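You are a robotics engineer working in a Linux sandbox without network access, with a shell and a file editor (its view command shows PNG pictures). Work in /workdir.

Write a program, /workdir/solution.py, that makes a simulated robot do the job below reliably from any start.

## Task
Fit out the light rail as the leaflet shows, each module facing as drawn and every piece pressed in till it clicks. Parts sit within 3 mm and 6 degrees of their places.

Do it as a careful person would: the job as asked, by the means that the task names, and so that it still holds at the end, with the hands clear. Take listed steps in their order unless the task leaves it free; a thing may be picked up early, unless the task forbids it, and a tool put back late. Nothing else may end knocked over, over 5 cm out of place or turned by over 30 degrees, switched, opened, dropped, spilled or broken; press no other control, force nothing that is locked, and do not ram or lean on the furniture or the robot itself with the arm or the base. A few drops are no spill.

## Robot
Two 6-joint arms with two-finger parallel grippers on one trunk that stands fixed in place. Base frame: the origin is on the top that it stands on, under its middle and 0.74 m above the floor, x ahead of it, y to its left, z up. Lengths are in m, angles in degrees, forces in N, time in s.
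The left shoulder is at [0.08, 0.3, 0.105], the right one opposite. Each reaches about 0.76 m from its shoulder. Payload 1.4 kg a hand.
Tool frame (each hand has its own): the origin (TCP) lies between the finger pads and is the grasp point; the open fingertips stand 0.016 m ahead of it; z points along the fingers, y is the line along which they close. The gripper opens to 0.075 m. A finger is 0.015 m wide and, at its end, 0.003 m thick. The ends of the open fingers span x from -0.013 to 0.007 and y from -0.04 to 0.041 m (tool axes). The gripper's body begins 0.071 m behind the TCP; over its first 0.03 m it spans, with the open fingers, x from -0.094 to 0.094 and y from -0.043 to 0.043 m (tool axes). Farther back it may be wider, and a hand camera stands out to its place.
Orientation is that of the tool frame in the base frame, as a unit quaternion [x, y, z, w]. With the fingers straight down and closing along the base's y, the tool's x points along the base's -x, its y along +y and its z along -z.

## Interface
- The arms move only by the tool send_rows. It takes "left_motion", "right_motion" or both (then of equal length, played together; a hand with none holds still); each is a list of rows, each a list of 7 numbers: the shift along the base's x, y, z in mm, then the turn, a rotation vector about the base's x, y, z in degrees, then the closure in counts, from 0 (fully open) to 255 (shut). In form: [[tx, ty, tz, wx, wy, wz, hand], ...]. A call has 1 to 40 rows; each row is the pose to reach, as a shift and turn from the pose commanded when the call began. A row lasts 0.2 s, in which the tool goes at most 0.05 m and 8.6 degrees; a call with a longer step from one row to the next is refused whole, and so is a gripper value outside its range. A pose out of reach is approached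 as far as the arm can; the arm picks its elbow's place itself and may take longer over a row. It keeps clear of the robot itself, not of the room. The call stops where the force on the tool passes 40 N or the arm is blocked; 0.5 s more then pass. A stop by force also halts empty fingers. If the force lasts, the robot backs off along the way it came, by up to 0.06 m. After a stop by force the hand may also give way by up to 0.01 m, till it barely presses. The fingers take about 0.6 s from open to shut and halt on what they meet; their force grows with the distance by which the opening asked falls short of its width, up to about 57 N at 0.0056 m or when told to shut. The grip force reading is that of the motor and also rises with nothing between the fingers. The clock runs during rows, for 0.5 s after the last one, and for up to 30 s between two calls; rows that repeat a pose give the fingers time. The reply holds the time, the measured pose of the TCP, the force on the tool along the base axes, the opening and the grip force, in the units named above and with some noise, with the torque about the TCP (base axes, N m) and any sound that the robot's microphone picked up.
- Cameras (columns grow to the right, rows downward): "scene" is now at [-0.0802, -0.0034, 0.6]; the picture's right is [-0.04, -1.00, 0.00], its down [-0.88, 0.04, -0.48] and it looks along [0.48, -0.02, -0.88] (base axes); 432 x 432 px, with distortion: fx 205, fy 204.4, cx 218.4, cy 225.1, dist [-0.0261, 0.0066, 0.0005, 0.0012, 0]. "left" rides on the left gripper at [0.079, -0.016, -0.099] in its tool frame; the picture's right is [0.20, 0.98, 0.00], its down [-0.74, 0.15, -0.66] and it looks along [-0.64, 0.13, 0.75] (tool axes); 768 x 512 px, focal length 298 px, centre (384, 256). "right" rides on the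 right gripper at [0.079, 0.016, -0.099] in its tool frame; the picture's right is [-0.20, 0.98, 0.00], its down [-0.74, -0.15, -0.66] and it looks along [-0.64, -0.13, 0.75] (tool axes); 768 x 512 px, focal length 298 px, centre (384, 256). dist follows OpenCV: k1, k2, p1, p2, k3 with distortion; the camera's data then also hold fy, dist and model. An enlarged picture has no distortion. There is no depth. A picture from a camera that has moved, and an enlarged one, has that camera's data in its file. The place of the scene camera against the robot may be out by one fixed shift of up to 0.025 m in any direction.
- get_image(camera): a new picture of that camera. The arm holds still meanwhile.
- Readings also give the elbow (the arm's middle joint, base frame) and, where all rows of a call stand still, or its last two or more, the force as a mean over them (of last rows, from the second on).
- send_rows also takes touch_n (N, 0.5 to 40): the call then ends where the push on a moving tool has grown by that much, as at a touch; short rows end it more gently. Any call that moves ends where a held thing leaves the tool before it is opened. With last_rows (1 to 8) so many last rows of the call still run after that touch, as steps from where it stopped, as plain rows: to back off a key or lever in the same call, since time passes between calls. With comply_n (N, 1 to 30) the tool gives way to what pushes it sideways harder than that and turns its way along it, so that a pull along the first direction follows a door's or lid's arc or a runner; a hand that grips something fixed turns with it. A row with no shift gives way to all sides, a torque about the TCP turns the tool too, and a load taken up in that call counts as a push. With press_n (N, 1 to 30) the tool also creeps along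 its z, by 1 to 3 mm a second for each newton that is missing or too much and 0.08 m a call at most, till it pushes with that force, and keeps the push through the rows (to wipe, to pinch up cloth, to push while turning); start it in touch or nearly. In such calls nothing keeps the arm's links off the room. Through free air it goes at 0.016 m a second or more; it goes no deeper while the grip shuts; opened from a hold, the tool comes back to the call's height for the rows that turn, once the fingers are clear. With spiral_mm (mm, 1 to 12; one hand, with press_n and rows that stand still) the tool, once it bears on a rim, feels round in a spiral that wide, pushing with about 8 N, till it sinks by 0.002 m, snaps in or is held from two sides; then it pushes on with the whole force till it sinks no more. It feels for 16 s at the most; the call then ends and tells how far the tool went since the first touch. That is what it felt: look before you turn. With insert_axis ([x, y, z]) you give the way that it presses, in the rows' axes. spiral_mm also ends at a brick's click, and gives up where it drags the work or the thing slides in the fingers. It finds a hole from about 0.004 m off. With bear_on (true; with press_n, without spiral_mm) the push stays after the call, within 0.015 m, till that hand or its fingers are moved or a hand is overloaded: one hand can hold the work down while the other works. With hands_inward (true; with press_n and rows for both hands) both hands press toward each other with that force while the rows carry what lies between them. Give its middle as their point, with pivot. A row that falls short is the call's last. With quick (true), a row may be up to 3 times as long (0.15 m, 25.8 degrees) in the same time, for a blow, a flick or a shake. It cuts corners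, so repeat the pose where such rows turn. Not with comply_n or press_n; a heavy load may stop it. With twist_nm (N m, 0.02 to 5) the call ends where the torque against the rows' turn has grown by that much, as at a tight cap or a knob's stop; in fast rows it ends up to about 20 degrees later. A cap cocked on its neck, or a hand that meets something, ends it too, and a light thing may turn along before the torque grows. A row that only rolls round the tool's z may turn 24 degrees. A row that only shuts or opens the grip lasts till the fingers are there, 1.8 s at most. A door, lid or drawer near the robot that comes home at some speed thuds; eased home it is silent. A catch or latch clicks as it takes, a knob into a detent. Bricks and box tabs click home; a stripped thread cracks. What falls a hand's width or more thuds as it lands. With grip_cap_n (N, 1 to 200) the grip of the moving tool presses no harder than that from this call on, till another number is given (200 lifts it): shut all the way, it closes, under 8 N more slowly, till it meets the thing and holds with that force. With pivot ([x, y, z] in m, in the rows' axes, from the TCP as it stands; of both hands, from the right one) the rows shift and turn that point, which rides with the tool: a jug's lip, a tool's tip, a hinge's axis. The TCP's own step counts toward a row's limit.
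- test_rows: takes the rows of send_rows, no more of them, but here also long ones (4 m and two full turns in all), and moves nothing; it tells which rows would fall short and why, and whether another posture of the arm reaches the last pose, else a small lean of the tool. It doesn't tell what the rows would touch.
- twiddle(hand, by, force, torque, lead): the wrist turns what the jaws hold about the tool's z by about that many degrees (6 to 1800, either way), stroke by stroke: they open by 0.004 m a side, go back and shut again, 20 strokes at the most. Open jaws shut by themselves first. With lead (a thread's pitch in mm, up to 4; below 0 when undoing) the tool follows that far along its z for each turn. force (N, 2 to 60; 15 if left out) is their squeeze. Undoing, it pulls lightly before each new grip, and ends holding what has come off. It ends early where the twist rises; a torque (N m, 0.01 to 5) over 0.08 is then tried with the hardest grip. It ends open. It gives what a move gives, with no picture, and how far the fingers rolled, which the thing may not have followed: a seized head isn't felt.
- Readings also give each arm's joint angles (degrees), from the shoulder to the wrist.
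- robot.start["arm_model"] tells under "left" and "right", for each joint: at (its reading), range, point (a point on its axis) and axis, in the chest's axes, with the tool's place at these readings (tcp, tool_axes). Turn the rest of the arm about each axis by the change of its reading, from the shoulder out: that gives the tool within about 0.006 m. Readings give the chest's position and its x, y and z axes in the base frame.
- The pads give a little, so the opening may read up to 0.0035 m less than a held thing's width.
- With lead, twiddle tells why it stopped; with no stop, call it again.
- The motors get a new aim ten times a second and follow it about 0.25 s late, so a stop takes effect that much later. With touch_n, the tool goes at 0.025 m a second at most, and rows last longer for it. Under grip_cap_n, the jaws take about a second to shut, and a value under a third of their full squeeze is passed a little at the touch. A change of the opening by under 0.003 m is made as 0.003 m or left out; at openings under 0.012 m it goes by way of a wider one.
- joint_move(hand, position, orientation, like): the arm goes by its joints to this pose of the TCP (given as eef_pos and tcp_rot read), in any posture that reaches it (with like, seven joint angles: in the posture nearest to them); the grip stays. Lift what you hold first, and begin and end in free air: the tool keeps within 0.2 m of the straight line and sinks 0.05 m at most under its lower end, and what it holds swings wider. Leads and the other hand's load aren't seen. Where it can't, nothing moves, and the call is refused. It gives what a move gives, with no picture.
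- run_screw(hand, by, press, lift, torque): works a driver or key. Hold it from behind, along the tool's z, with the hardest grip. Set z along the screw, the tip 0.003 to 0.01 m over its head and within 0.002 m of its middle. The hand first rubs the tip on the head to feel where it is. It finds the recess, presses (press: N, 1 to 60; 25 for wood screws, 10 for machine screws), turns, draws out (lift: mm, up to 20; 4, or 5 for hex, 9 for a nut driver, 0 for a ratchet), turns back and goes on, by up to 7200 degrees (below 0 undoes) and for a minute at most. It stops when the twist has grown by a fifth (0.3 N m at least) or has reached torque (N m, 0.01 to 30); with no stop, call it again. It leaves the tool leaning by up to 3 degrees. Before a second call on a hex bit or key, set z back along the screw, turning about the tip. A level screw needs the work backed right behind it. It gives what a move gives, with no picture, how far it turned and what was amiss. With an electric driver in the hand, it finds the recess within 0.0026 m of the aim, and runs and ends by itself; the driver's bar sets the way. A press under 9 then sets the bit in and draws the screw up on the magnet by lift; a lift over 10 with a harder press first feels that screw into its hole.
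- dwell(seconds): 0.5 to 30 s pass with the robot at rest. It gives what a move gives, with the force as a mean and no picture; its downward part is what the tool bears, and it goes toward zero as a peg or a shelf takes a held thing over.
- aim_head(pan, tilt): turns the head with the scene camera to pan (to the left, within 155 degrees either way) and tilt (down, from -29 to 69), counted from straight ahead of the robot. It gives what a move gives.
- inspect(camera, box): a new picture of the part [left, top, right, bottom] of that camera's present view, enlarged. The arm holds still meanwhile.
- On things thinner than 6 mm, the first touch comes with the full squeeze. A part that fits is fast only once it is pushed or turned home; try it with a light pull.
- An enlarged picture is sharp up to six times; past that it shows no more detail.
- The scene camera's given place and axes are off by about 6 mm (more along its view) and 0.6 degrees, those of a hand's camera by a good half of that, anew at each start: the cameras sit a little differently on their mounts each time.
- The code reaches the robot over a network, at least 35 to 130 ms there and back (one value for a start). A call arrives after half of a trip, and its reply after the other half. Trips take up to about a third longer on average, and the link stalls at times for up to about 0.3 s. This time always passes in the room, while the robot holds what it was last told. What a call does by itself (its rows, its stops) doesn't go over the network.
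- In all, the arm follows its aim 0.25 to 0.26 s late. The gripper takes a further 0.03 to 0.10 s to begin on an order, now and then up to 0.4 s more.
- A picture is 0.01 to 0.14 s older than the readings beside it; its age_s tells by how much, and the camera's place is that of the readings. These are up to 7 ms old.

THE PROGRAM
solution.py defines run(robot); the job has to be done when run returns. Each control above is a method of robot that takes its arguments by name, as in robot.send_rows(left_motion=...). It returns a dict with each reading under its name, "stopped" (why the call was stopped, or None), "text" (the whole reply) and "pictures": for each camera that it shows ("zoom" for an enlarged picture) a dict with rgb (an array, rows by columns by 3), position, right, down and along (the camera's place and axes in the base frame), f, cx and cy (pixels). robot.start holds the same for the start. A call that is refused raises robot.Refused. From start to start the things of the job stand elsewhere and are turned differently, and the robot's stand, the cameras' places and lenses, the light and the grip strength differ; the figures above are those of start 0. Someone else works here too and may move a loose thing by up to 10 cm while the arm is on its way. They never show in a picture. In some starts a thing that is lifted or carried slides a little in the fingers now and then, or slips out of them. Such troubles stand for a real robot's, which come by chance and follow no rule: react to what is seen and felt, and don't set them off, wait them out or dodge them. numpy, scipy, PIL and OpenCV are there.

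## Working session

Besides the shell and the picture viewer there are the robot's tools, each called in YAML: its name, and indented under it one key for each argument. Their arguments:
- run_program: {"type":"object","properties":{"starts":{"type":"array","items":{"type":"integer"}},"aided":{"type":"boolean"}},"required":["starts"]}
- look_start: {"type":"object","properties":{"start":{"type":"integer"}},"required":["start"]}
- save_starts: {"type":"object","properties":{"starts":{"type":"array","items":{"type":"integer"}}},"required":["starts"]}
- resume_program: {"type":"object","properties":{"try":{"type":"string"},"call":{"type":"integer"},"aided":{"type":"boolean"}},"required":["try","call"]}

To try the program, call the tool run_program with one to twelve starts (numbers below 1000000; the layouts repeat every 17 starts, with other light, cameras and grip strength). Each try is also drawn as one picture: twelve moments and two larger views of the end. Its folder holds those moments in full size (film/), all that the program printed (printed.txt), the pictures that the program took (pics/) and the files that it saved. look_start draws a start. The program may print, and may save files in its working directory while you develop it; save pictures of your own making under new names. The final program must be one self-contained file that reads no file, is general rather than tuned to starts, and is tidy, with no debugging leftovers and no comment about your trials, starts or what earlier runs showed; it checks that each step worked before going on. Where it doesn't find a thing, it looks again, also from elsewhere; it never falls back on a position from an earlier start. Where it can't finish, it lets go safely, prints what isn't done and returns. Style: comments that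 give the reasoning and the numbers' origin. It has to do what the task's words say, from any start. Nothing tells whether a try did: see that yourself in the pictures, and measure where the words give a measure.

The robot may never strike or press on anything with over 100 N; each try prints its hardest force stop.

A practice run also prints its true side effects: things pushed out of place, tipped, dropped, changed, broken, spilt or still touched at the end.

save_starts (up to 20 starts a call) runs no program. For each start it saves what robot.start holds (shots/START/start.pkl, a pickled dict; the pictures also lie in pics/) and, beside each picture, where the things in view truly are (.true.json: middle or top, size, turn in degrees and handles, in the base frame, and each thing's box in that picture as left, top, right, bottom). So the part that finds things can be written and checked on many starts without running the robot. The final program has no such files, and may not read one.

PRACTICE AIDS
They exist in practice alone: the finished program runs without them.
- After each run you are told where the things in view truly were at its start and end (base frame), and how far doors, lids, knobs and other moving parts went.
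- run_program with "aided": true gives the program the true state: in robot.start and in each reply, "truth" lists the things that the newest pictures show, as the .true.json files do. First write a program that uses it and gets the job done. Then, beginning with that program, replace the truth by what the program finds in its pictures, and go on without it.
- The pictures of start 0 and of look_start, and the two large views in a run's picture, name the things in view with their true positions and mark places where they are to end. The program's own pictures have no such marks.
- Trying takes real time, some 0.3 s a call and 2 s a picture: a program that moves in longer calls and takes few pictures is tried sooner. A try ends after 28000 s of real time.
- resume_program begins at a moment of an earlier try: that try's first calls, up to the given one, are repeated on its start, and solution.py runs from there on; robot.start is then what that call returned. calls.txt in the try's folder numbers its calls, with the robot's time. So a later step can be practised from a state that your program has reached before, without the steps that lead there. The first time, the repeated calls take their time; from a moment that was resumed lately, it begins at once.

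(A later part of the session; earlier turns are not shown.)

```bash
cd /workdir && cp -r src bak/src_r032 && ./build.sh && cat build.sh && wc -l src/*.py && cat src/a_geom.py src/b_things.py src/c_vision.py
```

```text
#!/bin/sh
# dev build
cd /workdir; cat src/[a-z]_*.py exp_common.py exp.py > solution.py; python -c "import ast;ast.parse(open('solution.py').read())"
   151 src/a_geom.py
   297 src/b_things.py
   272 src/c_vision.py
   129 src/d_estimate.py
   237 src/e_arm.py
    39 src/f_head.py
   154 src/g_find.py
    77 src/h_room.py
   200 src/i_plan.py
   344 src/k_world.py
   223 src/l_job.py
  2123 total
import contextlib
import copy
import itertools

import cv2
import numpy as np
from scipy.linalg import block_diag
from scipy.spatial.transform import Rotation

# ------------------------------------------------------------------ poses
# A pose is a 4 x 4 matrix. Most helpers also take stacks of them.

X, Y, Z = np.eye(3)
CORNERS = np.array([(x, y, z) for x in (-1, 1) for y in (-1, 1) for z in (-1, 1)])


def turn(axis, degrees):
    """Rotation matrices about the axis with this index."""
    a = np.radians(degrees)
    R = np.zeros(np.shape(a) + (3, 3))
    i, j = (axis + 1) % 3, (axis + 2) % 3
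    R[..., axis, axis] = 1
    R[..., i, i] = R[..., j, j] = np.cos(a)
    R[..., j, i] = np.sin(a)
    R[..., i, j] = -np.sin(a)
    return R


def pose(R=np.eye(3), t=(0, 0, 0)):
    T = np.zeros(np.broadcast_shapes(np.shape(R)[:-2], np.shape(t)[:-1]) + (4, 4))
    T[..., :3, :3], T[..., :3, 3], T[..., 3, 3] = R, t, 1
    return T


def shift(x=0.0, y=0.0, z=0.0):
    return pose(t=(x, y, z))


def flat(x, y, yaw):
    """A pose on the bench top."""
    return pose(turn(2, yaw), np.stack(np.broadcast_arrays(x, y, 0.0), -1))


def inv(T):
    Rt = np.swapaxes(T[..., :3, :3], -1, -2)
    return pose(Rt, -(Rt @ T[..., :3, 3:])[..., 0])


def apply(T, P):
    """Points P carried by the pose T, or by each pose of a stack."""
    t = T[..., None, :3, 3] if T.ndim > 2 else T[:3, 3]
    return np.asarray(P) @ np.swapaxes(T[..., :3, :3], -1, -2) + t


def nudge(x):
    """The pose for six numbers: a shift (m) and a rotation vector (rad)."""
    x = np.asarray(x, float)
    return pose(Rotation.from_rotvec(x[..., 3:]).as_matrix(), x[..., :3])


def gap(A, B):
    """The six numbers that lead from pose A to pose B, in A's axes."""
    T = inv(A) @ B
    return np.concatenate([T[..., :3, 3], Rotation.from_matrix(T[..., :3, :3]).as_rotvec()], -1)


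def spread(mm, degrees):
    """Standard deviations for such six numbers."""
    return np.r_[np.broadcast_to(mm, 3) / 1000, np.radians(np.broadcast_to(degrees, 3))]


def variance(mm, degrees):
    return np.diag(spread(mm, degrees) ** 2)


def heading(v):
    return np.degrees(np.arctan2(v[..., 1], v[..., 0]))


def norm(v):
    return np.linalg.norm(v, axis=-1)


def unit(v):
    return v / (norm(v)[..., None] + 1e-12)


def ramp(x, zero, one):
    return np.clip((x - zero) / (one - zero), 0, 1)


def line(a, b, n):
    """The middles of n equal pieces of the line from a to b."""
    t = (np.arange(n)[:, None] + 0.5) / n
    return np.array(a) * (1 - t) + np.array(b) * t


# ------------------------------------------------------------------ the arm
# Lengths and limits are those of robot.start["arm_model"], written out so that the inverse has a
# closed form. Joints, the same for both arms: swing, shoulder, elbow, wrist pitch, wrist side, roll.

SIDE = {"left": 1, "right": -1}
SHOULDER = np.array([0.02, 0, 0.105])
UPPER_ARM = 0.264
FOREARM = np.array([0.245, 0, 0.06])
WRIST_LINK = 0.074
WRIST_TO_TCP = np.array([0.044, 0, 0.1663])
# A degree inside the stops. The elbow is straight at 14, near which the robot loses its way.
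LOWEST = np.array([-147, -87, 21, -87, -87, -117.0])
HIGHEST = np.array([147, 117, 174, 87, 87, 117.0])
DOWN = np.diag([-1.0, 1, -1])
FEET = {side: shift(0.06, 0.3 * sign) for side, sign in SIDE.items()}       # under the swing axes


def arm_frames(foot, q):
    """Poses of the upper arm, the forearm, the wrist link, the wrist and the tool."""
    q = np.asarray(q, float)
    upper = foot @ pose(turn(2, q[..., 0])) @ pose(turn(1, q[..., 1]), SHOULDER)
    fore = upper @ pose(turn(1, q[..., 2] - 90), UPPER_ARM * Z)
    link = fore @ pose(turn(1, q[..., 3] - 90), FOREARM)
    wrist = link @ pose(turn(0, q[..., 4]), -WRIST_LINK * Z)
    tool = wrist @ pose(turn(2, q[..., 5]) @ DOWN) @ pose(t=WRIST_TO_TCP)
    return upper, fore, link, wrist, tool


def forward(foot, q):
    return arm_frames(foot, q)[-1]


def inverse(foot, T, least_elbow=None):
    """Joint angles, elbow up, for tool poses; not a number where a pose is too far. Given a least
    angle for the elbow, the arm instead points there and falls short."""
    T = inv(foot) @ T
    w = T[..., :3, 3] - T[..., :3, :3] @ WRIST_TO_TCP
    swing = heading(w)
    R = turn(2, -swing) @ T[..., :3, :3]
    aside = np.degrees(np.arcsin(np.clip(R[..., 1, 2], -1, 1)))
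    pitch = np.degrees(np.arctan2(-R[..., 0, 2], -R[..., 2, 2]))
    roll = heading((turn(0, -aside) @ turn(1, -pitch) @ R @ DOWN)[..., 0])
    out = norm(w[..., :2]) - SHOULDER[0] + WRIST_LINK * np.sin(np.radians(pitch))
    up = w[..., 2] - SHOULDER[2] + WRIST_LINK * np.cos(np.radians(pitch))
    a, b = UPPER_ARM, norm(FOREARM)
    cosine = (out ** 2 + up ** 2 - a * a - b * b) / (2 * a * b)
    bend, straight = np.arccos(np.clip(cosine, -1, 1)), np.arctan2(FOREARM[2], FOREARM[0])
    if least_elbow is None:
        bend = np.where(cosine < 1, bend, np.nan)
    else:
        bend = np.maximum(bend, np.radians(least_elbow) - straight)
    shoulder = np.degrees(np.arctan2(out, up) - np.arctan2(b * np.sin(bend), a + b * np.cos(bend)))
    elbow = np.degrees(bend + straight)
    return np.stack([swing, shoulder, elbow, pitch + 180 - shoulder - elbow, aside, roll], -1)
# ------------------------------------------------------------------ the things
# Sizes are measured in close-up pictures, with a module's 58 x 40 mm as the scale.
# A part's frame is at the middle of its body: x along the rail, toward a module's button or the
# feed's lamps, and z up as it sits in the rail. The rail's frame is on the bench under its middle,
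# x from the feed's end to the other end; the yellow arrow is then on the wall at -y.

MODULE = np.array([0.029, 0.020, 0.013])          # half sizes
CAP = np.array([0.011, 0.020, 0.0155])
ROUNDING = 0.0018
BUTTON_X, BUTTON_HEIGHT = 0.0145, 0.005
PITCH = 0.062                                     # 58 mm, 1 mm of play and a divider of 3 mm
DIVIDERS = np.r_[-0.212, PITCH * np.arange(-3, 4), 0.212]
RAIL_END, WALL_IN, WALL_OUT = 0.2135, 0.0205, 0.0232
FLOOR, COPPER_TOP, DIVIDER_TOP, WALL_TOP = 0.007, 0.0074, 0.0126, 0.016
SCREWS = [np.array([x, y, 0.006]) for x in (-0.124, 0.124) for y in (-0.033, 0.033)]
LABEL = np.array([[-0.181, -WALL_OUT, 0.002], [-0.153, -WALL_OUT, 0.0125]])
# The leaflet's frame is under the middle of its stand; the board faces -y and leans back.
BOARD_FOOT, BOARD_TOP, BOARD_HALF = np.array([0, -0.0965, 0]), np.array([0, 0.045, 0.265]), 0.21

# What the leaflet shows, in the order of its steps: name, colour, slot counted from the arrow's
# end. The feed's socket and every display are toward that end; the caps' ribs are up.
BUILD = [("feed module", "grey", 1), ("green module", "green", 2), ("red module", "red", 3),
         ("white module", "white", 4), ("yellow module", "yellow", 5),
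         ("purple module", "purple", 6), ("first end cap", "dark", 0),
         ("second end cap", "dark", 7)]


class Edges:
    """Points on the edges that a thing shows: where, the way along the edge, the way out of the
    colour that it bounds, how deep that colour is, and whether the edge is part of the outline."""

    def __init__(self):
        self.rows = []

    def add(self, points, along, out, colour, depth, outline=False, weight=1.0):
        self.rows += [(p, along, out, colour, depth, outline, weight) for p in points]

    def box(self, half, eye, colour):
        """The outline of a rounded box: the rays from the eye graze the rounding of some edges."""
        core = half - ROUNDING
        for k, along in enumerate(np.eye(3)):
            across = np.eye(3)[[k - 1, k - 2]]
            for signs in ((1, 1), (1, -1), (-1, 1), (-1, -1)):
                middle = core * (signs @ across)
                out = unit(np.cross(along, middle - eye))
                out *= np.sign(out @ middle)
                if np.all(across @ out * signs >= 0):
                    ends = middle + np.outer([-1, 1], along) * (core[k] - 0.001)
                    self.add(line(*ends, round(core[k] / 0.0015)) + ROUNDING * out,
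                             along, out, colour, 0.003, outline=True)

    def rectangle(self, x0, x1, y, z, eye, outward, colour, depth):
        """Seen from under 30 degrees, its far end runs into the outline."""
        for x, s in ((x0, -1), (x1, 1)):
            if s * eye[0] > 1.7 * (z - eye[2]):
                self.add(line((x, 0.001 - y, z), (x, y - 0.001, z), 8), Y, X * s * outward, colour, depth)
            self.add(line((x0 + 0.001, s * y, z), (x1 - 0.001, s * y, z), 9), X, Y * s * outward,
                     colour, depth)

    def arc(self, centre, radius, towards, half_angle, outward, colour, depth, n=14):
        for out in turn(2, towards + np.linspace(-half_angle, half_angle, n))[:, :, 0]:
            self.add([centre + radius * out], np.array([-out[1], out[0], 0]), out * outward,
                     colour, depth)

    def include(self, other, T, weight):
        R = T[:3, :3]
        self.rows += [(R @ p + T[:3, 3], R @ along, R @ out, colour, depth, False, w * weight)
                      for p, along, out, colour, depth, _, w in other.rows]

    def table(self):
        names = ("at", "along", "out", "colour", "depth", "outline", "weight")
        return {name: np.array(column) for name, column in zip(names, zip(*self.rows))}


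class Part:
    def __init__(self, name, colour, slot):
        self.name, self.colour, self.slot = name, colour, slot
        self.is_cap = colour == "dark"
        self.half = CAP if self.is_cap else MODULE
        self.spot = None          # where it lies on the bench, while it does and is found
        self.last_seen = 0.3 * X  # where to begin a search for it
        self.sought = False       # whether there has been a search since it was last seen
        self.top_known = False    # whether the face that belongs up has been told from its opposite
        self.failures = []        # side and tool pose of each try to take, lay or seat it that has failed
        self.in_rail = None       # pose in the rail's frame, once it is there

    def seat(self):
        return shift(DIVIDERS[self.slot:self.slot + 2].mean(), 0, FLOOR + self.half[2])

    def edges(self, eye):
        e, top = Edges(), self.half[2]
        # A cap shines when seen at a slant. Only near the white rail need it be told by its darkness.
        loose = self.in_rail is None and not isinstance(self.spot, Hold)
        e.box(self.half, eye, "drab" if self.is_cap and loose else self.colour)
        if self.is_cap or eye[2] - top < 0.2 * norm(eye):
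            return e
        if self.colour == "grey":
            e.rectangle(-0.025, 0.025, 0.015, top, eye, -1, "light", 0.002)       # the dark label
            e.rectangle(-0.021, -0.0028, 0.0085, top, eye, 1, "white", 0.001)     # the socket's frame
        else:
            face = "light" if self.colour == "red" else self.colour               # the digits are red too
            e.rectangle(-0.0254, -0.0015, 0.009, top, eye, -1, face, 0.002)       # the display
            near = heading(eye - BUTTON_X * X)
            e.arc(np.array([BUTTON_X, 0, top]), 0.0117, near, 80, -1, face, 0.0012)
            if self.colour != "white":
                e.arc(np.array([BUTTON_X, 0, top + BUTTON_HEIGHT]), 0.01, near + 180, 95, 1,
                      "white", 0.003)
        return e

    def screens(self, T):
        """Boxes with which a thing hides some of its own edges: here, one inside the round button."""
        return [(T, half * [0.85, 0.85, 1]) for T, half in self.boxes(T)[1:]]

    def boxes(self, T):
        """The space that it fills, as pairs of a pose and half sizes."""
        if self.colour in ("dark", "grey"):
            return [(T, self.half)]
        button = T @ shift(BUTTON_X, 0, self.half[2] + BUTTON_HEIGHT / 2)
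        return [(T, self.half), (button, np.array([0.0105, 0.0105, BUTTON_HEIGHT / 2]))]

    def balls(self, T):
        """Its corners, edges and faces as balls."""
        grid = np.mgrid[-1:2, -1:2, -1:2].reshape(3, -1).T
        return balls(apply(T, (self.half - 0.004) * grid), 0.005)

    def lowest(self, R):
        """How far it reaches below its middle when turned by R."""
        return np.abs(R[..., 2, :]) @ (self.half - ROUNDING) + ROUNDING

    def faces(self):
        """The ways in which it can lie, as far as its shape tells them apart; the usual one first."""
        return [ON_END[0], UPRIGHT, ON_SIDE[0]] if self.is_cap else [UPRIGHT, *ON_SIDE, *ON_END, OVERTURNED]

    def resting(self, face, x, y, yaw):
        """Poses on the bench; face turns the part so that the wanted side is up."""
        return flat(x, y, yaw) @ pose(face, self.lowest(face) * Z)

    def laid_flat(self, T):
        """The resting pose that is nearest to this one."""
        face = max((UPRIGHT, *ON_END, *ON_SIDE, OVERTURNED), key=lambda face: face[2] @ T[2, :3])
        R = T[:3, :3] @ face.T
        return self.resting(face, *T[:2, 3], heading(R[:, 0] + np.cross(R[:, 1], Z)))


UPRIGHT = np.eye(3)
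ON_END = [turn(1, -90), turn(1, 90)]
ON_SIDE = [turn(0, 90), turn(0, -90)]
OVERTURNED = turn(0, 180)


class Rail:
    name, colour = "rail", None

    def __init__(self, parts):
        self.parts, self.spot = parts, None

    def fitted(self):
        return [p for p in self.parts if p.in_rail is not None]

    def edges(self, eye):
        e, taken = Edges(), [p.slot for p in self.fitted()]
        for slot in range(8):
            if slot in taken:
                continue
            a, b = DIVIDERS[slot:slot + 2]
            # The floor mirrors a divider, so its foot is a less sure edge than its top.
            for x, s in ((a + 0.0015, 1), (b - 0.0015, -1)):
                z, weight = (COPPER_TOP, 0.6) if s * (eye[0] - x) > 0 else (DIVIDER_TOP, 1.0)
                e.add(line((x, -0.017, z), (x, 0.017, z), 12), Y, X * s, "shade", 0.0015,
                      weight=weight)
            if 0 < slot < 7:
                for y, s in ((-0.009, -1), (-0.004, 1), (0.004, -1), (0.009, 1)):
                    e.add(line((a + 0.007, y, COPPER_TOP), (b - 0.007, y, COPPER_TOP), 6), X, Y * s,
                          "copper", 0.002)
        for s in (-1, 1):
            e.add(line((-0.21, s * WALL_OUT, WALL_TOP), (0.21, s * WALL_OUT, WALL_TOP), 60), X,
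                  Y * s, "white", 0.0012, outline=True)
            for y in (-0.0218, 0.0218):
                e.add([(s * RAIL_END, y, WALL_TOP)], Y, X * s, "white", 0.003, outline=True)
        for screw in SCREWS:
            e.arc(screw, 0.0034, 0, 162, 1, "white", 0.0017, n=10)
        for p in self.fitted():
< truncated lines 350-459 >
...5, 0, -0.074)], 0.037)]
TRUNK_BALLS = np.vstack([balls([(0, 0, 0.012)], 0.058), balls([(0, 0, 0.07)], 0.045),
                         balls(line((0, 0, 0.09), (-0.16, 0, 0.56), 16), 0.026)])
FOOT_BALLS = balls(line((0, 0, 0), (0.015, 0, 0.13), 3), 0.052)
FOOT_PLATE = np.array([0.04, 0.102, 0.008])
FOOT_GUARD = np.array([0.033, 0.11, 0.064])       # the robot itself keeps its hand out of this box
# ------------------------------------------------------------------ seeing
# Colours are told by ratios, which brightness and a mild colour cast leave alone. Each map goes
# from 0 to 1. Upright faces mirror the blue bench, so the neutral colours allow some blue; glare
# pales the others, so they go by hue.

def blueness(r, b):
    return (b - r) / (b + r + 20)


COLOURS = {
    "bench": lambda r, g, b: (ramp(blueness(r, b), 0.25, 0.42) * ramp(g / (r + 5), 1.0, 1.3)
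                              * ramp(b / (g + 5), 0.95, 1.15)),
    "copper": lambda r, g, b: (ramp(blueness(r, b), -0.18, -0.35) * ramp(g / (r + 5), 0.3, 0.42)
                               * ramp(g / (r + 5), 0.87, 0.77)),
    "white": lambda r, g, b: (ramp(np.minimum(r, b), 60, 140) * ramp(g / (r + 5), 0.75, 0.85)
                              * ramp(blueness(r, b), 0.35, 0.2)),
    "warm": lambda r, g, b: ramp(blueness(r, b), 0.05, -0.15),
    "dark": lambda r, g, b: ramp(np.maximum(r, g), 115, 80) * ramp(abs(blueness(r, b)), 0.42, 0.25),
    "shade": lambda r, g, b: ramp(np.maximum(r, g), 190, 60) * ramp(abs(blueness(r, b)), 0.42, 0.25),
    "drab": lambda r, g, b: ramp(np.maximum(r, g), 200, 160) * ramp(abs(blueness(r, b)), 0.42, 0.25),
    "grey": lambda r, g, b: ramp(abs(blueness(r, b)), 0.35, 0.2) * ramp(g, 30, 60) * ramp(g, 225, 185),
    "red": lambda r, g, b: (ramp((r - np.maximum(g, b)) / (r + 30), 0.14, 0.28)
                            * ramp((g - b) / (abs(r - b) + 5), 0.34, 0.26)),
    "green": lambda r, g, b: ramp((g - np.maximum(r, b)) / (g + 30), 0.045, 0.15),
    "yellow": lambda r, g, b: ramp(blueness(r, b), -0.2, -0.38) * ramp(g / (r + 5), 0.62, 0.72),
    "purple": lambda r, g, b: (ramp((r - g) / (r + 30), 0.0, 0.1)
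                               * ramp((b - g) / (b + 30), 0.04, 0.17)),
    "pale": lambda r, g, b: np.minimum(r, b) / 200,
    "light": lambda r, g, b: np.minimum(np.maximum(r, g) / 150, 1),
}


def sample(image, uv, outside=np.nan):
    """The image at the pixels uv. OpenCV wants them as a table with short rows."""
    n = uv.size // 2
    table = np.zeros((n // 256 + 1, 256, 2), np.float32)
    table.reshape(-1, 2)[:n] = uv.reshape(-1, 2)
    out = cv2.remap(image, table, None, cv2.INTER_LINEAR, borderMode=cv2.BORDER_CONSTANT,
                    borderValue=(outside,) * 3)
    return out.reshape(-1, *image.shape[2:])[:n].reshape(uv.shape[:-1] + image.shape[2:])


class Picture:
    """An undistorted picture, the pose T of its camera, where the robot hides the view and where
    the rail is."""

    def __init__(self, data):
        rgb = data["rgb"].astype(np.float32)
        # Exposures differ by a quarter either way, so the bench's blue is brought to its usual 150.
        few = rgb[::6, ::6]
        blues = np.r_[few[COLOURS["bench"](*cv2.split(few)) > 0.8][:, 2], [150] * 200]
        self.rgb = rgb * np.float32(np.clip(150 / np.percentile(blues, 60), 0.8, 1.25))
        self.f, self.centre = data["f"], np.array([data["cx"], data["cy"]]) - 0.5
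        axes = Rotation.from_matrix(np.c_[data["right"], data["down"], data["along"]])
        self.T = pose(axes.as_matrix(), data["position"])
        self.hidden, self.rail = np.zeros((2, *self.rgb.shape[:2]), np.float32)
        self.maps = {}

    @property
    def eye(self):
        return self.T[:3, 3]

    def pixels(self, P):
        C = (P - self.eye) @ self.T[:3, :3]
        return np.clip(self.centre + self.f * C[..., :2] / np.maximum(C[..., 2:], 1e-3), -9e3, 9e3)

    def hide_hull(self, P, margin):
        hull = cv2.convexHull(self.pixels(P).astype(np.int32))
        cv2.fillConvexPoly(self.hidden, hull, 1)
        cv2.polylines(self.hidden, [hull], True, 1, max(1, round(2 * margin * self.f)))

    def fill_box(self, mask, T, half):
        """Marks the pixels of a box, or of as much of it as lies in front of the camera."""
        P = apply(T, half * np.mgrid[-1:1:5j, -1:1:5j, -1:1:5j].reshape(3, -1).T)
        P = P[unit(P - self.eye) @ self.T[:3, 2] > 0.15]
        if len(P):
            cv2.fillConvexPoly(mask, cv2.convexHull(self.pixels(P).astype(np.int32)), 1)

    def hide_balls(self, some, margin):
        for ball in some:
            way = ball[:3] - self.eye
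            if unit(way) @ self.T[:3, 2] > 0.45:
                a = unit(np.cross(way, self.T[:3, 0]))
                rim = turn(2, np.arange(0, 360, 30))[:, :2, 0] @ [a, np.cross(unit(way), a)]
                self.hide_hull(ball[:3] + rim * (ball[3] + margin), 0)

    def hide_hand(self, tool, opening):
        for s in (-1, 1):
            rings = [[(x, s * (opening / 2 + y), z) for x in (low, high) for y in (0, thick)]
                     for z, low, high, thick in FINGER]
            for a, b in zip(rings, rings[1:]):
                self.hide_hull(apply(tool, a + b), 0.01)
        self.hide_hull(apply(tool, PALM), 0.015)

    def map(self, colour, blur=0):
        """How much each pixel is of this colour; not a number where the robot hides it."""
        if (colour, blur) not in self.maps:
            m = COLOURS[colour](*cv2.split(cv2.GaussianBlur(self.rgb, (0, 0), 0.7)))
            m = cv2.GaussianBlur(m, (0, 0), blur) if blur else m
            self.maps[colour, blur] = np.where(self.hidden > 0, np.nan, m).astype(np.float32)
        return self.maps[colour, blur]

    def read(self, colour, P, blur=0):
        return sample(self.map(colour, blur), self.pixels(P))


def behind(P, eye, boxes):
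    """Which of the points P some box hides from the eye. A box doesn't hide its own surface."""
    hit = np.zeros(len(P), bool)
    for T, half in boxes:
        start, way = apply(inv(T), eye), (P - eye) @ T[:3, :3] + 1e-12
        a, b = (-half - start) / way, (half - start) / way
        enter, leave = np.minimum(a, b).max(1), np.maximum(a, b).min(1)
        hit |= ((leave - enter) * norm(way) > 0.0015) & (enter < 1 - 0.002 / norm(way)) & (leave > 0)
    return hit


def visible_edges(thing, T, picture, blockers):
    edges = thing.edges(apply(inv(T), picture.eye)).table()
    P = apply(T, edges["at"])
    keep = ~behind(P, picture.eye, blockers + thing.screens(T))
    if thing.colour in ("white", "grey"):           # such an outline is lost against the white rail
        keep &= ~edges["outline"] | (sample(picture.rail, picture.pixels(P), 0) == 0)
    return {name: column[keep] for name, column in edges.items()}


def likeness(picture, edges, poses, blur=0, on_bench=True):
    """For each pose, the sum over the edges of how well their two sides match, and how many of the
    edges are in view. A loose thing's outline should have the bench outside it."""
    total, count = np.zeros(len(poses)), np.zeros(len(poses))
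    for colour in set(edges["colour"]):
        for outline in (False, True):
            k = (edges["colour"] == colour) & (edges["outline"] == outline)
            if k.any():
                at, out, depth = edges["at"][k], edges["out"][k], edges["depth"][k, None]
                inner = picture.read(colour, apply(poses, at - out * depth), blur)
                beyond = apply(poses, at + out * np.maximum(depth, 0.0025 * outline))
                if outline and on_bench:
                    match = inner * picture.read("bench", beyond, blur)
                else:
                    match = inner - picture.read(colour, beyond, blur)
                total += np.nansum(match, 1)
                count += np.isfinite(match).sum(1)
    return total, count


def evolve(score, T, cover, basin):
    """The best pose near T, given its covariance. A match shows only within its basin, so poses are
    first strewn densely enough to hit it, and the best of them bred. Then a cloud narrows in."""
    draw, firmness = np.random.default_rng(0), np.linalg.inv(cover)

    def ranked(x, progress):
        return x[np.argsort((x @ firmness * x).sum(1) - score(T @ nudge(x), progress))]

    def cloud(cover, n):
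        return draw.normal(size=(n, 6)) @ np.linalg.cholesky(cover).T

    mean, narrow = np.zeros(6), np.linalg.inv(firmness + np.linalg.inv(basin))
    cells = np.sqrt(np.linalg.det(cover) / np.linalg.det(narrow))
    if cells > 8:
        x = cloud(cover, int(np.clip(30 * cells, 400, 8000)))
        for width in (0.8, 0.6, 0.4):
            x = np.repeat(ranked(x, 0)[:40], 12, 0) + width * cloud(narrow, 480)
        mean = ranked(x, 0)[0]
    for progress in (0, 0.2, 0.4, 0.6, 0.8):
        best = ranked(np.vstack([mean, mean + cloud(narrow, 200)]), progress)[:20]
        mean, narrow = best.mean(0), 1.2 * np.cov(best.T) + 0.1 * narrow
    return T @ nudge(mean)


def search(picture, thing, T, cover, blockers, frame=None, on_bench=True):
    """Coarse fit by colours. The covariance is that of the given frame, else of T."""
    frame = T if frame is None else frame
    edges, rest = visible_edges(thing, T, picture, blockers), inv(frame) @ T
    if not len(edges["at"]):
        return T
    size = np.median(norm(apply(rest, edges["at"])))
    widest = min(cover[:3, :3].max() ** 0.5 / 2, 0.002) * picture.f / norm(frame[:3, 3] - picture.eye)

    def score(frames, progress):
        blur = round(widest * (1 - progress) ** 2)
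        return np.concatenate([likeness(picture, edges, some @ rest, blur, on_bench)[0]
                               for some in np.array_split(frames, 1 + len(frames) // 1000)])

    return evolve(score, frame, cover, variance(3, np.degrees(0.003 / size))) @ rest


def find_edges(picture, edges, T, reach):
    """Looks across each expected edge, up to reach pixels, for the sharpest step out of its colour.
    Gives the steps' pixels, the directions looked along, which were in view and which found."""
    P = apply(T, edges["at"])
    uv = picture.pixels(P)
    along, out = (picture.pixels(P + 1e-4 * edges[k] @ T[:3, :3].T) - uv for k in ("along", "out"))
    across = unit(along[:, ::-1] * [1, -1])
    across *= np.sign((across * out).sum(1))[:, None]
    offsets = np.arange(-reach - 2, reach + 2.1, 0.5)
    strip = uv[:, None] + across[:, None] * offsets[:, None]
    colour = np.zeros(strip.shape[:2])
    for name in set(edges["colour"]):
        k = edges["colour"] == name
        colour[k] = sample(picture.map(name), strip[k])
    rgb = sample(picture.rgb, strip, 0)
    step = norm(rgb[:, :-4] - rgb[:, 4:])
    before, here, after = step[:, 1:-3], step[:, 2:-2], step[:, 3:-1]
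    leaves = np.clip(np.nan_to_num(colour[:, :-8] - colour[:, 8:]), 0, 0.6)
    gain = here * leaves * (here >= before) * (here >= after)
    k = np.arange(len(P)), gain.argmax(1)
    peak = 0.25 * (before[k] - after[k]) / (before[k] - 2 * here[k] + after[k] - 1e-6)
    in_view = np.isfinite(colour).all(1) & ((P - picture.eye) @ picture.T[:3, 2] > 0.03)
    found = in_view & (gain[k] > 2.5)
    # No edge can show where a thing has its own colour behind it, as a cap has in the rail's floor.
    in_view &= found | ~((colour.min(1) > 0.5) & edges["outline"] & (sample(picture.rail, uv, 0) > 0))
    return uv + across * (offsets[k[1] + 4] + peak * found)[:, None], across, in_view, found


class Fit:
    """A thing's pose T, fitted to its edges in some pictures, starting from a pose with this
    covariance in the given frame. share is the part of the edges in view that agree with the result,
    count their number, and cover the covariance that remains."""

    def __init__(self, pictures, thing, T, cover, blockers, frame=None, reaches=(6, 4, 2.5, 1.5)):
        frame = T if frame is None else frame
        rest, x = inv(frame) @ T, np.zeros(6)
        for reach in reaches:
            now = frame @ nudge(x) @ rest
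            views = []
            for picture in pictures:
                # An enlarged picture is searched over more of its pixels, though a smaller angle.
                wide = reach * np.sqrt(max(picture.f / pictures[0].f, 1))
                edges = visible_edges(thing, now, picture, blockers)
                uv, across, in_view, found = find_edges(picture, edges, now, wide)
                views.append((picture, apply(rest, edges["at"][found]), uv[found], across[found],
                              edges["weight"][found], wide, in_view.sum()))
            for _ in range(4):
                F = frame @ nudge(x)
                # The first pose holds the fit back only till the edges have been picked out.
                H = np.linalg.inv(cover) / (9 if reach == reaches[-1] else 1)
                g, self.count = -H @ x, 0
                for picture, at, uv, across, weight, wide, _ in views:
                    P = apply(F, at)
                    miss = ((uv - picture.pixels(P)) * across).sum(1)
                    C = apply(inv(picture.T), P)
                    pull = np.c_[across, -(across * C[:, :2]).sum(1) / C[:, 2]] * picture.f / C[:, 2:]
                    pull = pull @ picture.T[:3, :3].T @ F[:3, :3]
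                    J = np.c_[pull, np.cross(at, pull)]
                    w = weight ** 2 / (1 + (3 * miss / wide) ** 2)
                    H, g = H + J.T @ (J * w[:, None]), g + J.T @ (w * miss)
                    self.count += int((abs(miss) < 0.6 * wide).sum())
                x = x + np.linalg.solve(H, g)
        self.T = frame @ nudge(x) @ rest
        self.misses = sum(view[-1] for view in views) - self.count
        self.share = self.count / max(self.count + self.misses, 1)
        self.cover = np.linalg.inv(H)



def ribbed(picture, T, blockers):
    """Whether a cap at T has its ribs on the face that is its top there; None if that doesn't show.
    The three ribs are 5 mm apart, and their flanks show as thin lines when seen from the side."""
    P = apply(T, np.stack(np.broadcast_arrays(np.arange(-90, 91)[:, None] * 1e-4,
                                              np.linspace(-0.011, 0.011, 88), CAP[2]), -1))
    x, _, z = unit(apply(inv(T), picture.eye) - CAP * Z)
    probes = P[::30, ::29].reshape(-1, 3)
    if abs(x) < 0.2 or z < 0.35 or behind(probes, picture.eye, blockers).any() or np.isnan(picture.read("drab", probes)).any():
        return None
    strips = sample(picture.rgb, picture.pixels(P)).reshape(len(P), 4, -1).mean(-1)
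    lines = abs(cv2.GaussianBlur(strips, (1, 0), 0, sigmaY=1.5) - cv2.GaussianBlur(strips, (1, 0), 0, sigmaY=8))
    peaks = cv2.dilate(lines, np.ones((7, 1))).mean(1)
    faintest = np.min([peaks[k:k + 41] for k in (20, 70, 120)], 0).max()
    trace(1, "ribs", round(faintest, 2), round(np.median(lines), 2), round(x, 1), round(z, 1), round(norm(T[:3, 3] - picture.eye), 2))
    # Grain alone gives lines of up to 2.5 times the median; ribs give over 10 times.
    return faintest > 5 * np.median(lines)
```

```bash
cd /workdir && cat src/d_estimate.py src/e_arm.py
```

```text
# ------------------------------------------------------------------ what is where
# The joint readings are off by degrees and the cameras by millimetres. One Kalman filter holds
# these errors together with the places of the things; every sighting of a thing that lies flat on
# the bench improves both.

class Estimate:
    def __init__(self):
        self.x, self.cover = np.zeros(0), np.zeros((0, 0))

    def add(self, sigma, guess=0):
        """Takes in new unknowns and gives their indices."""
        self.x = np.r_[self.x, guess + np.zeros(len(sigma))]
        self.cover = block_diag(self.cover, np.diag(np.square(sigma)))
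        return np.arange(len(self.x) - len(sigma), len(self.x))

    def loosen(self, index, sigma):
        """Allows that these unknowns have changed by so much."""
        self.cover = self.cover.copy()
        self.cover[index, index] += np.square(sigma)

    @staticmethod
    def slope(model, index, x):
        """The pose that the model gives for x, and how it changes with x."""
        T, J = model(x), np.zeros((6, len(x)))
        J[:, index] = gap(T, np.array([model(x + 1e-5 * e) for e in np.eye(len(x))[index]])).T / 1e-5
        return T, J

    def doubt(self, model, index):
        J = self.slope(model, index, self.x)[1]
        return J @ self.cover @ J.T

    def update(self, model, index, seen, cover):
        """Takes in a measured pose, unless it is over seven standard deviations off."""
        x = self.x
        for _ in range(3):
            T, J = self.slope(model, index, x)
            miss = gap(T, seen) + J @ (x - self.x)
            S = J @ self.cover @ J.T + cover
            gain = self.cover @ J.T @ np.linalg.inv(S)
            x = self.x + gain @ miss
        if miss @ np.linalg.solve(S, miss) > 7 ** 2:
            return False
        self.x, self.cover = x, self.cover - gain @ S @ gain.T
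        return True


class Spot:
    """Where a thing lies: a first pose, and unknown corrections to it along the base's axes.
    Height and tilt are unknown only for a thing that isn't flat on the bench."""

    def __init__(self, estimate, T, mm=50, degrees=15, level=True):
        self.estimate, self.first, self.level = estimate, T, level
        self.free = [0, 1, 5] if level else list(range(6))
        self.index = estimate.add(spread(mm, degrees)[self.free])

    def model(self, x):
        change = np.zeros(6)
        change[self.free] = x[self.index]
        return pose(nudge(change)[:3, :3] @ self.first[:3, :3], self.first[:3, 3] + change[:3])

    @property
    def T(self):
        return self.model(self.estimate.x)

    def shifts(self):
        """How much a loose thing may have been nudged, by degrees of surprise."""
        return [(self.index, spread(mm, degrees)[self.free]) for mm, degrees in ((0.1, 0.1), (6, 8))]


class Hold:
    """Where a part is in a hand. The flat pads centre and square it; between them it may lie
    anyhow, and slide."""

    def __init__(self, arm, in_tool):
        self.arm, self.estimate = arm, arm.estimate
        across = np.argmax(abs(in_tool[1, :3]))
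        way = in_tool[:3, across] * np.sign(in_tool[1, across])
        square = nudge(np.r_[0, 0, 0, np.cross(way, Y)])[:3, :3]
        self.middle, self.turned = in_tool[:3, 3] * [1, 0, 1], square @ in_tool[:3, :3]
        self.own = self.estimate.add(spread([1.2, 0.25, 1.2], [0.4, 1.5, 0.4]))
        self.index = np.r_[self.own, arm.errors]

    def in_tool(self, x=None):
        x = self.estimate.x if x is None else x
        return pose(t=self.middle) @ nudge(x[self.own]) @ pose(self.turned)

    def model(self, x):
        return self.arm.model()(x) @ self.in_tool(x)

    @property
    def T(self):
        return self.model(self.estimate.x)

    def shifts(self):
        return [(self.own, spread([mm, 0.02, mm], [0.1, degrees, 0.1]))
                for mm, degrees in ((0.15, 0.3), (3, 6), (7, 20))]


def sight(estimate, picture, thing, blockers, changes, frame=np.eye(4), guess=None, cover=None):
    """Fits a thing near where it is expected, and tells the filter. While the fit is poor, it allows
    for ever greater changes, given as unknowns and their spread. The frame, given in the thing's own,
    is about the middle of what is seen of it. Tells whether the thing was there."""
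    def model(x):
        return inv(picture.model(x)) @ thing.spot.model(x) @ frame

    picture.T, T = picture.model(estimate.x), thing.spot.T if guess is None else guess
    least = 12 if isinstance(thing.spot, Hold) else 18 if thing.colour == "dark" else 30       # edge points
    if likeness(picture, visible_edges(thing, T, picture, blockers), T[None])[1][0] < least:
        return False
    index = np.unique(np.r_[picture.index, thing.spot.index])
    best, needed = None, 0.6
    for change in changes:
        trial = copy.copy(estimate)
        trial.loosen(*change)
        doubt = 2 * trial.doubt(model, index) + variance(0.7, 0.3) if cover is None else cover
        # Edges alone find a thing that is within a few pixels; colours have to bring it that near.
        near = change is changes[0] and np.diag(doubt)[:3].max() < 0.0016 ** 2
        found = T if near else search(picture, thing, T, doubt, blockers, T @ frame, isinstance(thing.spot, Spot))
        fit = Fit([picture], thing, found, np.diag(np.diag(doubt)), blockers, found @ frame)
        if fit.share > needed and fit.count >= least and trial.update(
                model, index, inv(picture.T) @ fit.T @ frame, fit.cover + variance(0.1, 0.05)):
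            best, needed = trial, fit.share + 0.05 + 3 / fit.count
        trace(2 if fit.share > 0.8 and best is trial else 1, "sight", thing.name, best is trial, round(fit.share, 2), fit.count, "moved", gap(thing.spot.T @ frame, fit.T @ frame), "sig", np.sqrt(np.diag(doubt)))
        if needed > 0.88:
            break
    if best:
        estimate.x, estimate.cover = best.x, best.cover
        picture.T = picture.model(estimate.x)
    return best is not None
# ------------------------------------------------------------------ driving an arm
# A joint is a spring with friction: it stays behind its command by a dead band, and beyond that
# presses in proportion to the distance. Both figures are measured from commands and readings.

PLAY = np.array([0.25, 0.65, 0.52, 0.40, 0.30, 0.40])      # degrees, half the dead band
STIFFNESS = np.array([80, 80, 80, 10, 10, 10])             # N m per radian
BACKLASH = np.array([0.08, 0.03, 0.03, 0.05, 0.08, 0.06])  # degrees, from one look to the next
PARKED = np.array([50.0, -8, 68, 80, 0, 0])                # the hand is then above the leaflet's top


def lead(way):
    """How far commands have to be ahead for the joints to move this way."""
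    return PLAY * np.clip(way / 0.03, -1, 1)


class Setback(Exception):
    """A step didn't go as planned."""


class Link:
    """The robot's controls, and the newest of its readings."""

    def __init__(self, robot):
        self.robot, self.readings, self.clicked = robot, dict(robot.start), False

    def call(self, control, **arguments):
        try:
            reply = getattr(self.robot, control)(**arguments)
        except self.robot.Refused as refusal:
            raise Setback(f"{control} was refused: {refusal}") from None
        self.readings.update(reply)
        self.clicked |= "snap" in reply["text"] or "click" in reply["text"]
        trace(1 if "heard" in reply["text"] else 9, [l for l in reply["text"].split("\n") if "heard" in l])
        return reply


class Arm:
    """Poses and joint angles here are the true ones as far as they are known. The robot's own
    readings and commands differ from them by the errors of the joints and of the foot."""

    def __init__(self, link, estimate, side):
        self.link, self.estimate, self.side = link, estimate, side
        self.lens = link.readings["pictures"][side]
        self.mount = inv(self.read_pose) @ Picture(self.lens).T
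        # The wrist's readings are the worst. The first guesses are the give of the arm under its
        # own weight, measured by sightings of the bench. A turn of the foot is the same as an
        # error of the swing. The figures for the camera's mount are the stated ones.
        self.joint_errors = estimate.add([0.8, 1.0, 1.2, 2.5, 2.5, 3.0], [0, 0.6, 0, 0.5, 0, 0])
        self.foot_errors = estimate.add(spread([5, 5, 2.5], [0.6, 0.6, 0.01]), spread([0, 0, -3], [-0.2, -0.9, 0]))
        self.mount_errors = estimate.add(spread([2, 2, 3.5], 0.3))
        self.errors = np.r_[self.joint_errors, self.foot_errors]
        self.aim, self.asked = self.read_pose, FULL_OPENING      # as last commanded
        self.last_looked, self.parked = self.q, PARKED * [SIDE[side], 1, 1, 1, 1, 1]

    def reading(self, name):
        return self.link.readings[f"{self.side}_{name}"]

    @property
    def read_pose(self):
        return pose(Rotation.from_quat(self.reading("tcp_rot")).as_matrix(), self.reading("eef_pos"))

    @property
    def opening(self):
        return self.reading("gripper_width")

    def angles(self, given):
        """The joint angles for a tool pose as the robot gives or takes it."""
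        return inverse(FEET[self.side], given, 0) + self.estimate.x[self.joint_errors]

    def given(self, q):
        """The reverse of that, within the robot's limits."""
        return forward(FEET[self.side], np.clip(q - self.estimate.x[self.joint_errors], LOWEST, HIGHEST))

    def solve(self, T):
        """The joint angles that bring the tool to these poses, or as near as the elbow allows."""
        return inverse(self.foot, T, LOWEST[2] + 1 + self.estimate.x[self.joint_errors[2]])

    def slack(self, q):
        """Degrees left to the nearest joint limit."""
        q = q - self.estimate.x[self.joint_errors]
        return np.nan_to_num(np.minimum(q - LOWEST, HIGHEST - q).min(-1), nan=-99)

    @property
    def q(self):
        return self.angles(self.read_pose)

    @property
    def sent(self):
        return self.angles(self.aim)

    @property
    def foot(self):
        return FEET[self.side] @ nudge(self.estimate.x[self.foot_errors])

    @property
    def tool(self):
        return forward(self.foot, self.q)

    def model(self):
        """The tool's pose at the present reading, as a function of the filter's unknowns."""
        read = inverse(FEET[self.side], self.read_pose, 0)
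        return lambda x: forward(FEET[self.side] @ nudge(x[self.foot_errors]), read + x[self.joint_errors])

    def balls(self, q, opening):
        frames = arm_frames(self.foot, q)
        shapes = [*LINK_BALLS, np.vstack(hand_balls(self.side, opening)), FOOT_BALLS]
        return np.vstack([placed(T, some) for T, some in zip([*frames[:3], frames[-1], self.foot], shapes)])

    def look(self, box=None):
        if box is None:
            data = self.link.call("get_image", camera=self.side)["pictures"][self.side]
        else:
            data = self.link.call("inspect", camera=self.side, box=box)["pictures"]["zoom"]
        # The joints' errors change: by the gears' backlash with any move, and by about 0.2 degrees
        # with the posture over a long one.
        travel = abs(self.q - self.last_looked).max()
        self.estimate.loosen(self.joint_errors, BACKLASH + 0.2 * np.sqrt(min(travel / 40, 1)))
        self.last_looked, tool = self.q, self.model()
        picture = Picture(data)
        picture.camera, picture.index = self, np.r_[self.errors, self.mount_errors]
        picture.model = lambda x: tool(x) @ self.mount @ nudge(x[self.mount_errors])
        picture.T = picture.model(self.estimate.x)
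        picture.hide_hand(self.tool, self.opening)
        return picture

    def sight_fingers(self):
        """Learns from the fingers in its picture how the camera sits. Tells whether they showed."""
        picture = Picture(self.link.call("get_image", camera=self.side)["pictures"][self.side])
        picture.T, fingers, cover = self.mount, Fingers(self.opening), variance(3, 0.3)
        fit = Fit([picture], fingers, search(picture, fingers, np.eye(4), cover, [], on_bench=False), cover, [])
        trace(1, "fingers", round(fit.share, 2), gap(np.eye(4), fit.T))
        return fit.share > 0.8 and self.estimate.update(
            lambda x: inv(self.mount @ nudge(x[self.mount_errors])), self.mount_errors,
            inv(self.mount) @ fit.T, fit.cover + variance(0.4, 0.1))

    def look_at(self, point, radius):
        """An enlarged picture round a point, from where the hand is."""
        seen = apply(inv(self.tool @ self.mount), point)
        size = np.array(self.lens["rgb"].shape[1::-1])
        half = size * np.clip(self.lens["f"] * radius / seen[2] / size[1], 1 / 12, 1 / 2)
        middle = np.clip(size / 2 + self.lens["f"] * seen[:2] / seen[2], half, size - half)
        return self.look(np.r_[middle - half, middle + half].round().astype(int).tolist())

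    def send(self, path):
        """Commands these joint angles, one row each, or more where a row couldn't go so far."""
        path = np.vstack([self.sent, path])
        moves = gap(self.given(path[:-1]), self.given(path[1:]))
        counts = 1 + np.maximum(norm(moves[:, :3]) / 0.045, np.degrees(norm(moves[:, 3:])) / 7.5).astype(int)
        poses = self.given(np.vstack([np.linspace(a, b, n + 1)[1:] for a, b, n in zip(path, path[1:], counts)]))
        closure = round(255 * (1 - self.asked / FULL_OPENING))
        while len(poses):
            turns = Rotation.from_matrix(poses[:40, :3, :3] @ self.aim[:3, :3].T).as_rotvec(degrees=True)
            n = np.argmax(np.r_[norm(turns) > 130, True])       # rotation vectors wrap at 180
            rows = [[*map(float, 1000 * (T[:3, 3] - self.aim[:3, 3])), *map(float, w), closure]
                    for T, w in zip(poses[:n], turns)]
            reply = self.link.call("send_rows", **{self.side + "_motion": rows})
            self.aim, poses = poses[n - 1], poses[n:]
            if reply["stopped"] or "out of reach" in reply["text"]:
                self.link.call("dwell", seconds=0.5)       # it comes to rest about where it is commanded
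                self.aim = self.read_pose
                raise Setback(f"the {self.side} arm stopped: {reply['stopped'] or 'out of reach'}")

    def learn(self, q):
        """Commands are relative, so a miss in free air (from sag, or from a stop that has shifted
        the command) is made up for by taking the last command to lie that way, too. Friction
        causes misses as well, so only a part is taken, of 5 mm and 0.8 degrees at the most."""
        miss = gap(forward(self.foot, q), self.tool)
        trace(2, "learn", miss, list((self.q - q).round(2)))
        excess = max(1, norm(miss[:3]) / 0.005, np.degrees(norm(miss[3:])) / 0.8)
        self.aim = self.aim @ nudge(0.6 * miss / excess)

    def travel(self, corners, mm=32, degrees=6):
        """Goes on straight lines in joint space through the corners, by so much a row."""
        fine = np.vstack([np.linspace(a, b, 40) for a, b in zip([self.q, *corners], corners)])
        T = forward(self.foot, fine)
        moves = gap(T[:-1], T[1:])
        cost = np.max([norm(moves[:, :3]) * 1000 / mm, np.degrees(norm(moves[:, 3:])) / degrees,
                       abs(np.diff(fine, axis=0)).max(1) / (1.5 * degrees)], 0)
        way = np.r_[0, np.cumsum(cost + 1e-9)]
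        # Half steps at both ends keep a held part from being jerked.
        marks = np.cumsum(np.r_[0.5, np.ones(int(way[-1])), 0.5])
        path = np.array([np.interp(marks * way[-1] / marks[-1], way, joint) for joint in fine.T]).T
        self.send([*path, path[-1] + 0.7 * lead(path[-1] - path[-2])])
        miss = gap(forward(self.foot, path[-1]), self.tool)
        if norm(miss[:3]) > 0.015:          # more than friction explains, so the command has shifted
            trace(1, "RESYNC", miss)
            self.aim = self.aim @ nudge(miss)

    def glide(self, T, mm=10, learn=True):
        """Goes straight to a tool pose, after taking up the joints' play."""
        move = gap(self.tool, T)
        n = 2 + int(max(norm(move[:3]) * 1000 / mm, np.degrees(norm(move[3:])) / 4))
        path = self.solve(self.tool @ nudge(np.linspace(0 * move, move, n)))
        self.send([*path, path[-1]] + lead(path[-1] - path[0]))
        if learn:
            self.learn(path[-1])

    def withdraw(self, T):
        self.glide(T, mm=14, learn=False)

    def descent(self, T):
        """The ways that the joints turn as the tool goes down from this pose."""
        q, lower = self.solve(np.array([T, shift(z=-0.01) @ T]))
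        return np.where(lower - q > -0.01, 1.0, -1.0)

    def poise(self, T):
        """Comes to a tool pose close by with each joint's play taken up as for going down from it."""
        q, way = self.solve(T), self.descent(T)
        back, ahead = q + lead(-way) - 0.25 * way, q + lead(way)
        self.send([back, back, q, ahead, ahead])
        self.learn(q)

    def sink(self, T):
        """Goes on from there, down to a tool pose. Only the three pitch joints turn for that. The
        others' commands go back to the middle of their play, or they would creep on sideways."""
        pitching = np.array([0, 1, 1, 1, 0, 0])
        start = self.sent - lead(self.descent(self.tool)) * (1 - pitching)
        self.send(np.linspace(start, start + (self.solve(T) - self.q) * pitching, 8))

    def push(self, point, force):
        """Pushes straight down with a point, given in the tool's frame, by so much more than now.
        Each joint is given its own share; under a lower pose the soft wrist would walk sideways."""
        heights = apply(forward(self.foot, [self.q, *(self.q + 0.01 * np.eye(6))]), [point])[:, 0, 2]
        torques = force * (heights[0] - heights[1:]) / np.radians(0.01)
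        # Under load the links give, by about 0.01 degrees a newton, which the readings don't show.
        self.estimate.loosen(self.joint_errors, 0.02 * force)
        self.send(self.sent + np.outer([0.25, 0.5, 0.75, 1], np.degrees(torques / STIFFNESS)))

    def relax(self):
        """Brings the command back to where the arm is, so that it presses on nothing."""
        self.send(np.linspace(self.sent, self.q, 3 + int(abs(self.q - self.sent).max() / 2))[1:])

    def grip(self, width):
        """Sets the opening; zero is the full squeeze."""
        if width != self.asked:
            self.asked = width
            self.send([self.sent] * 2)
```

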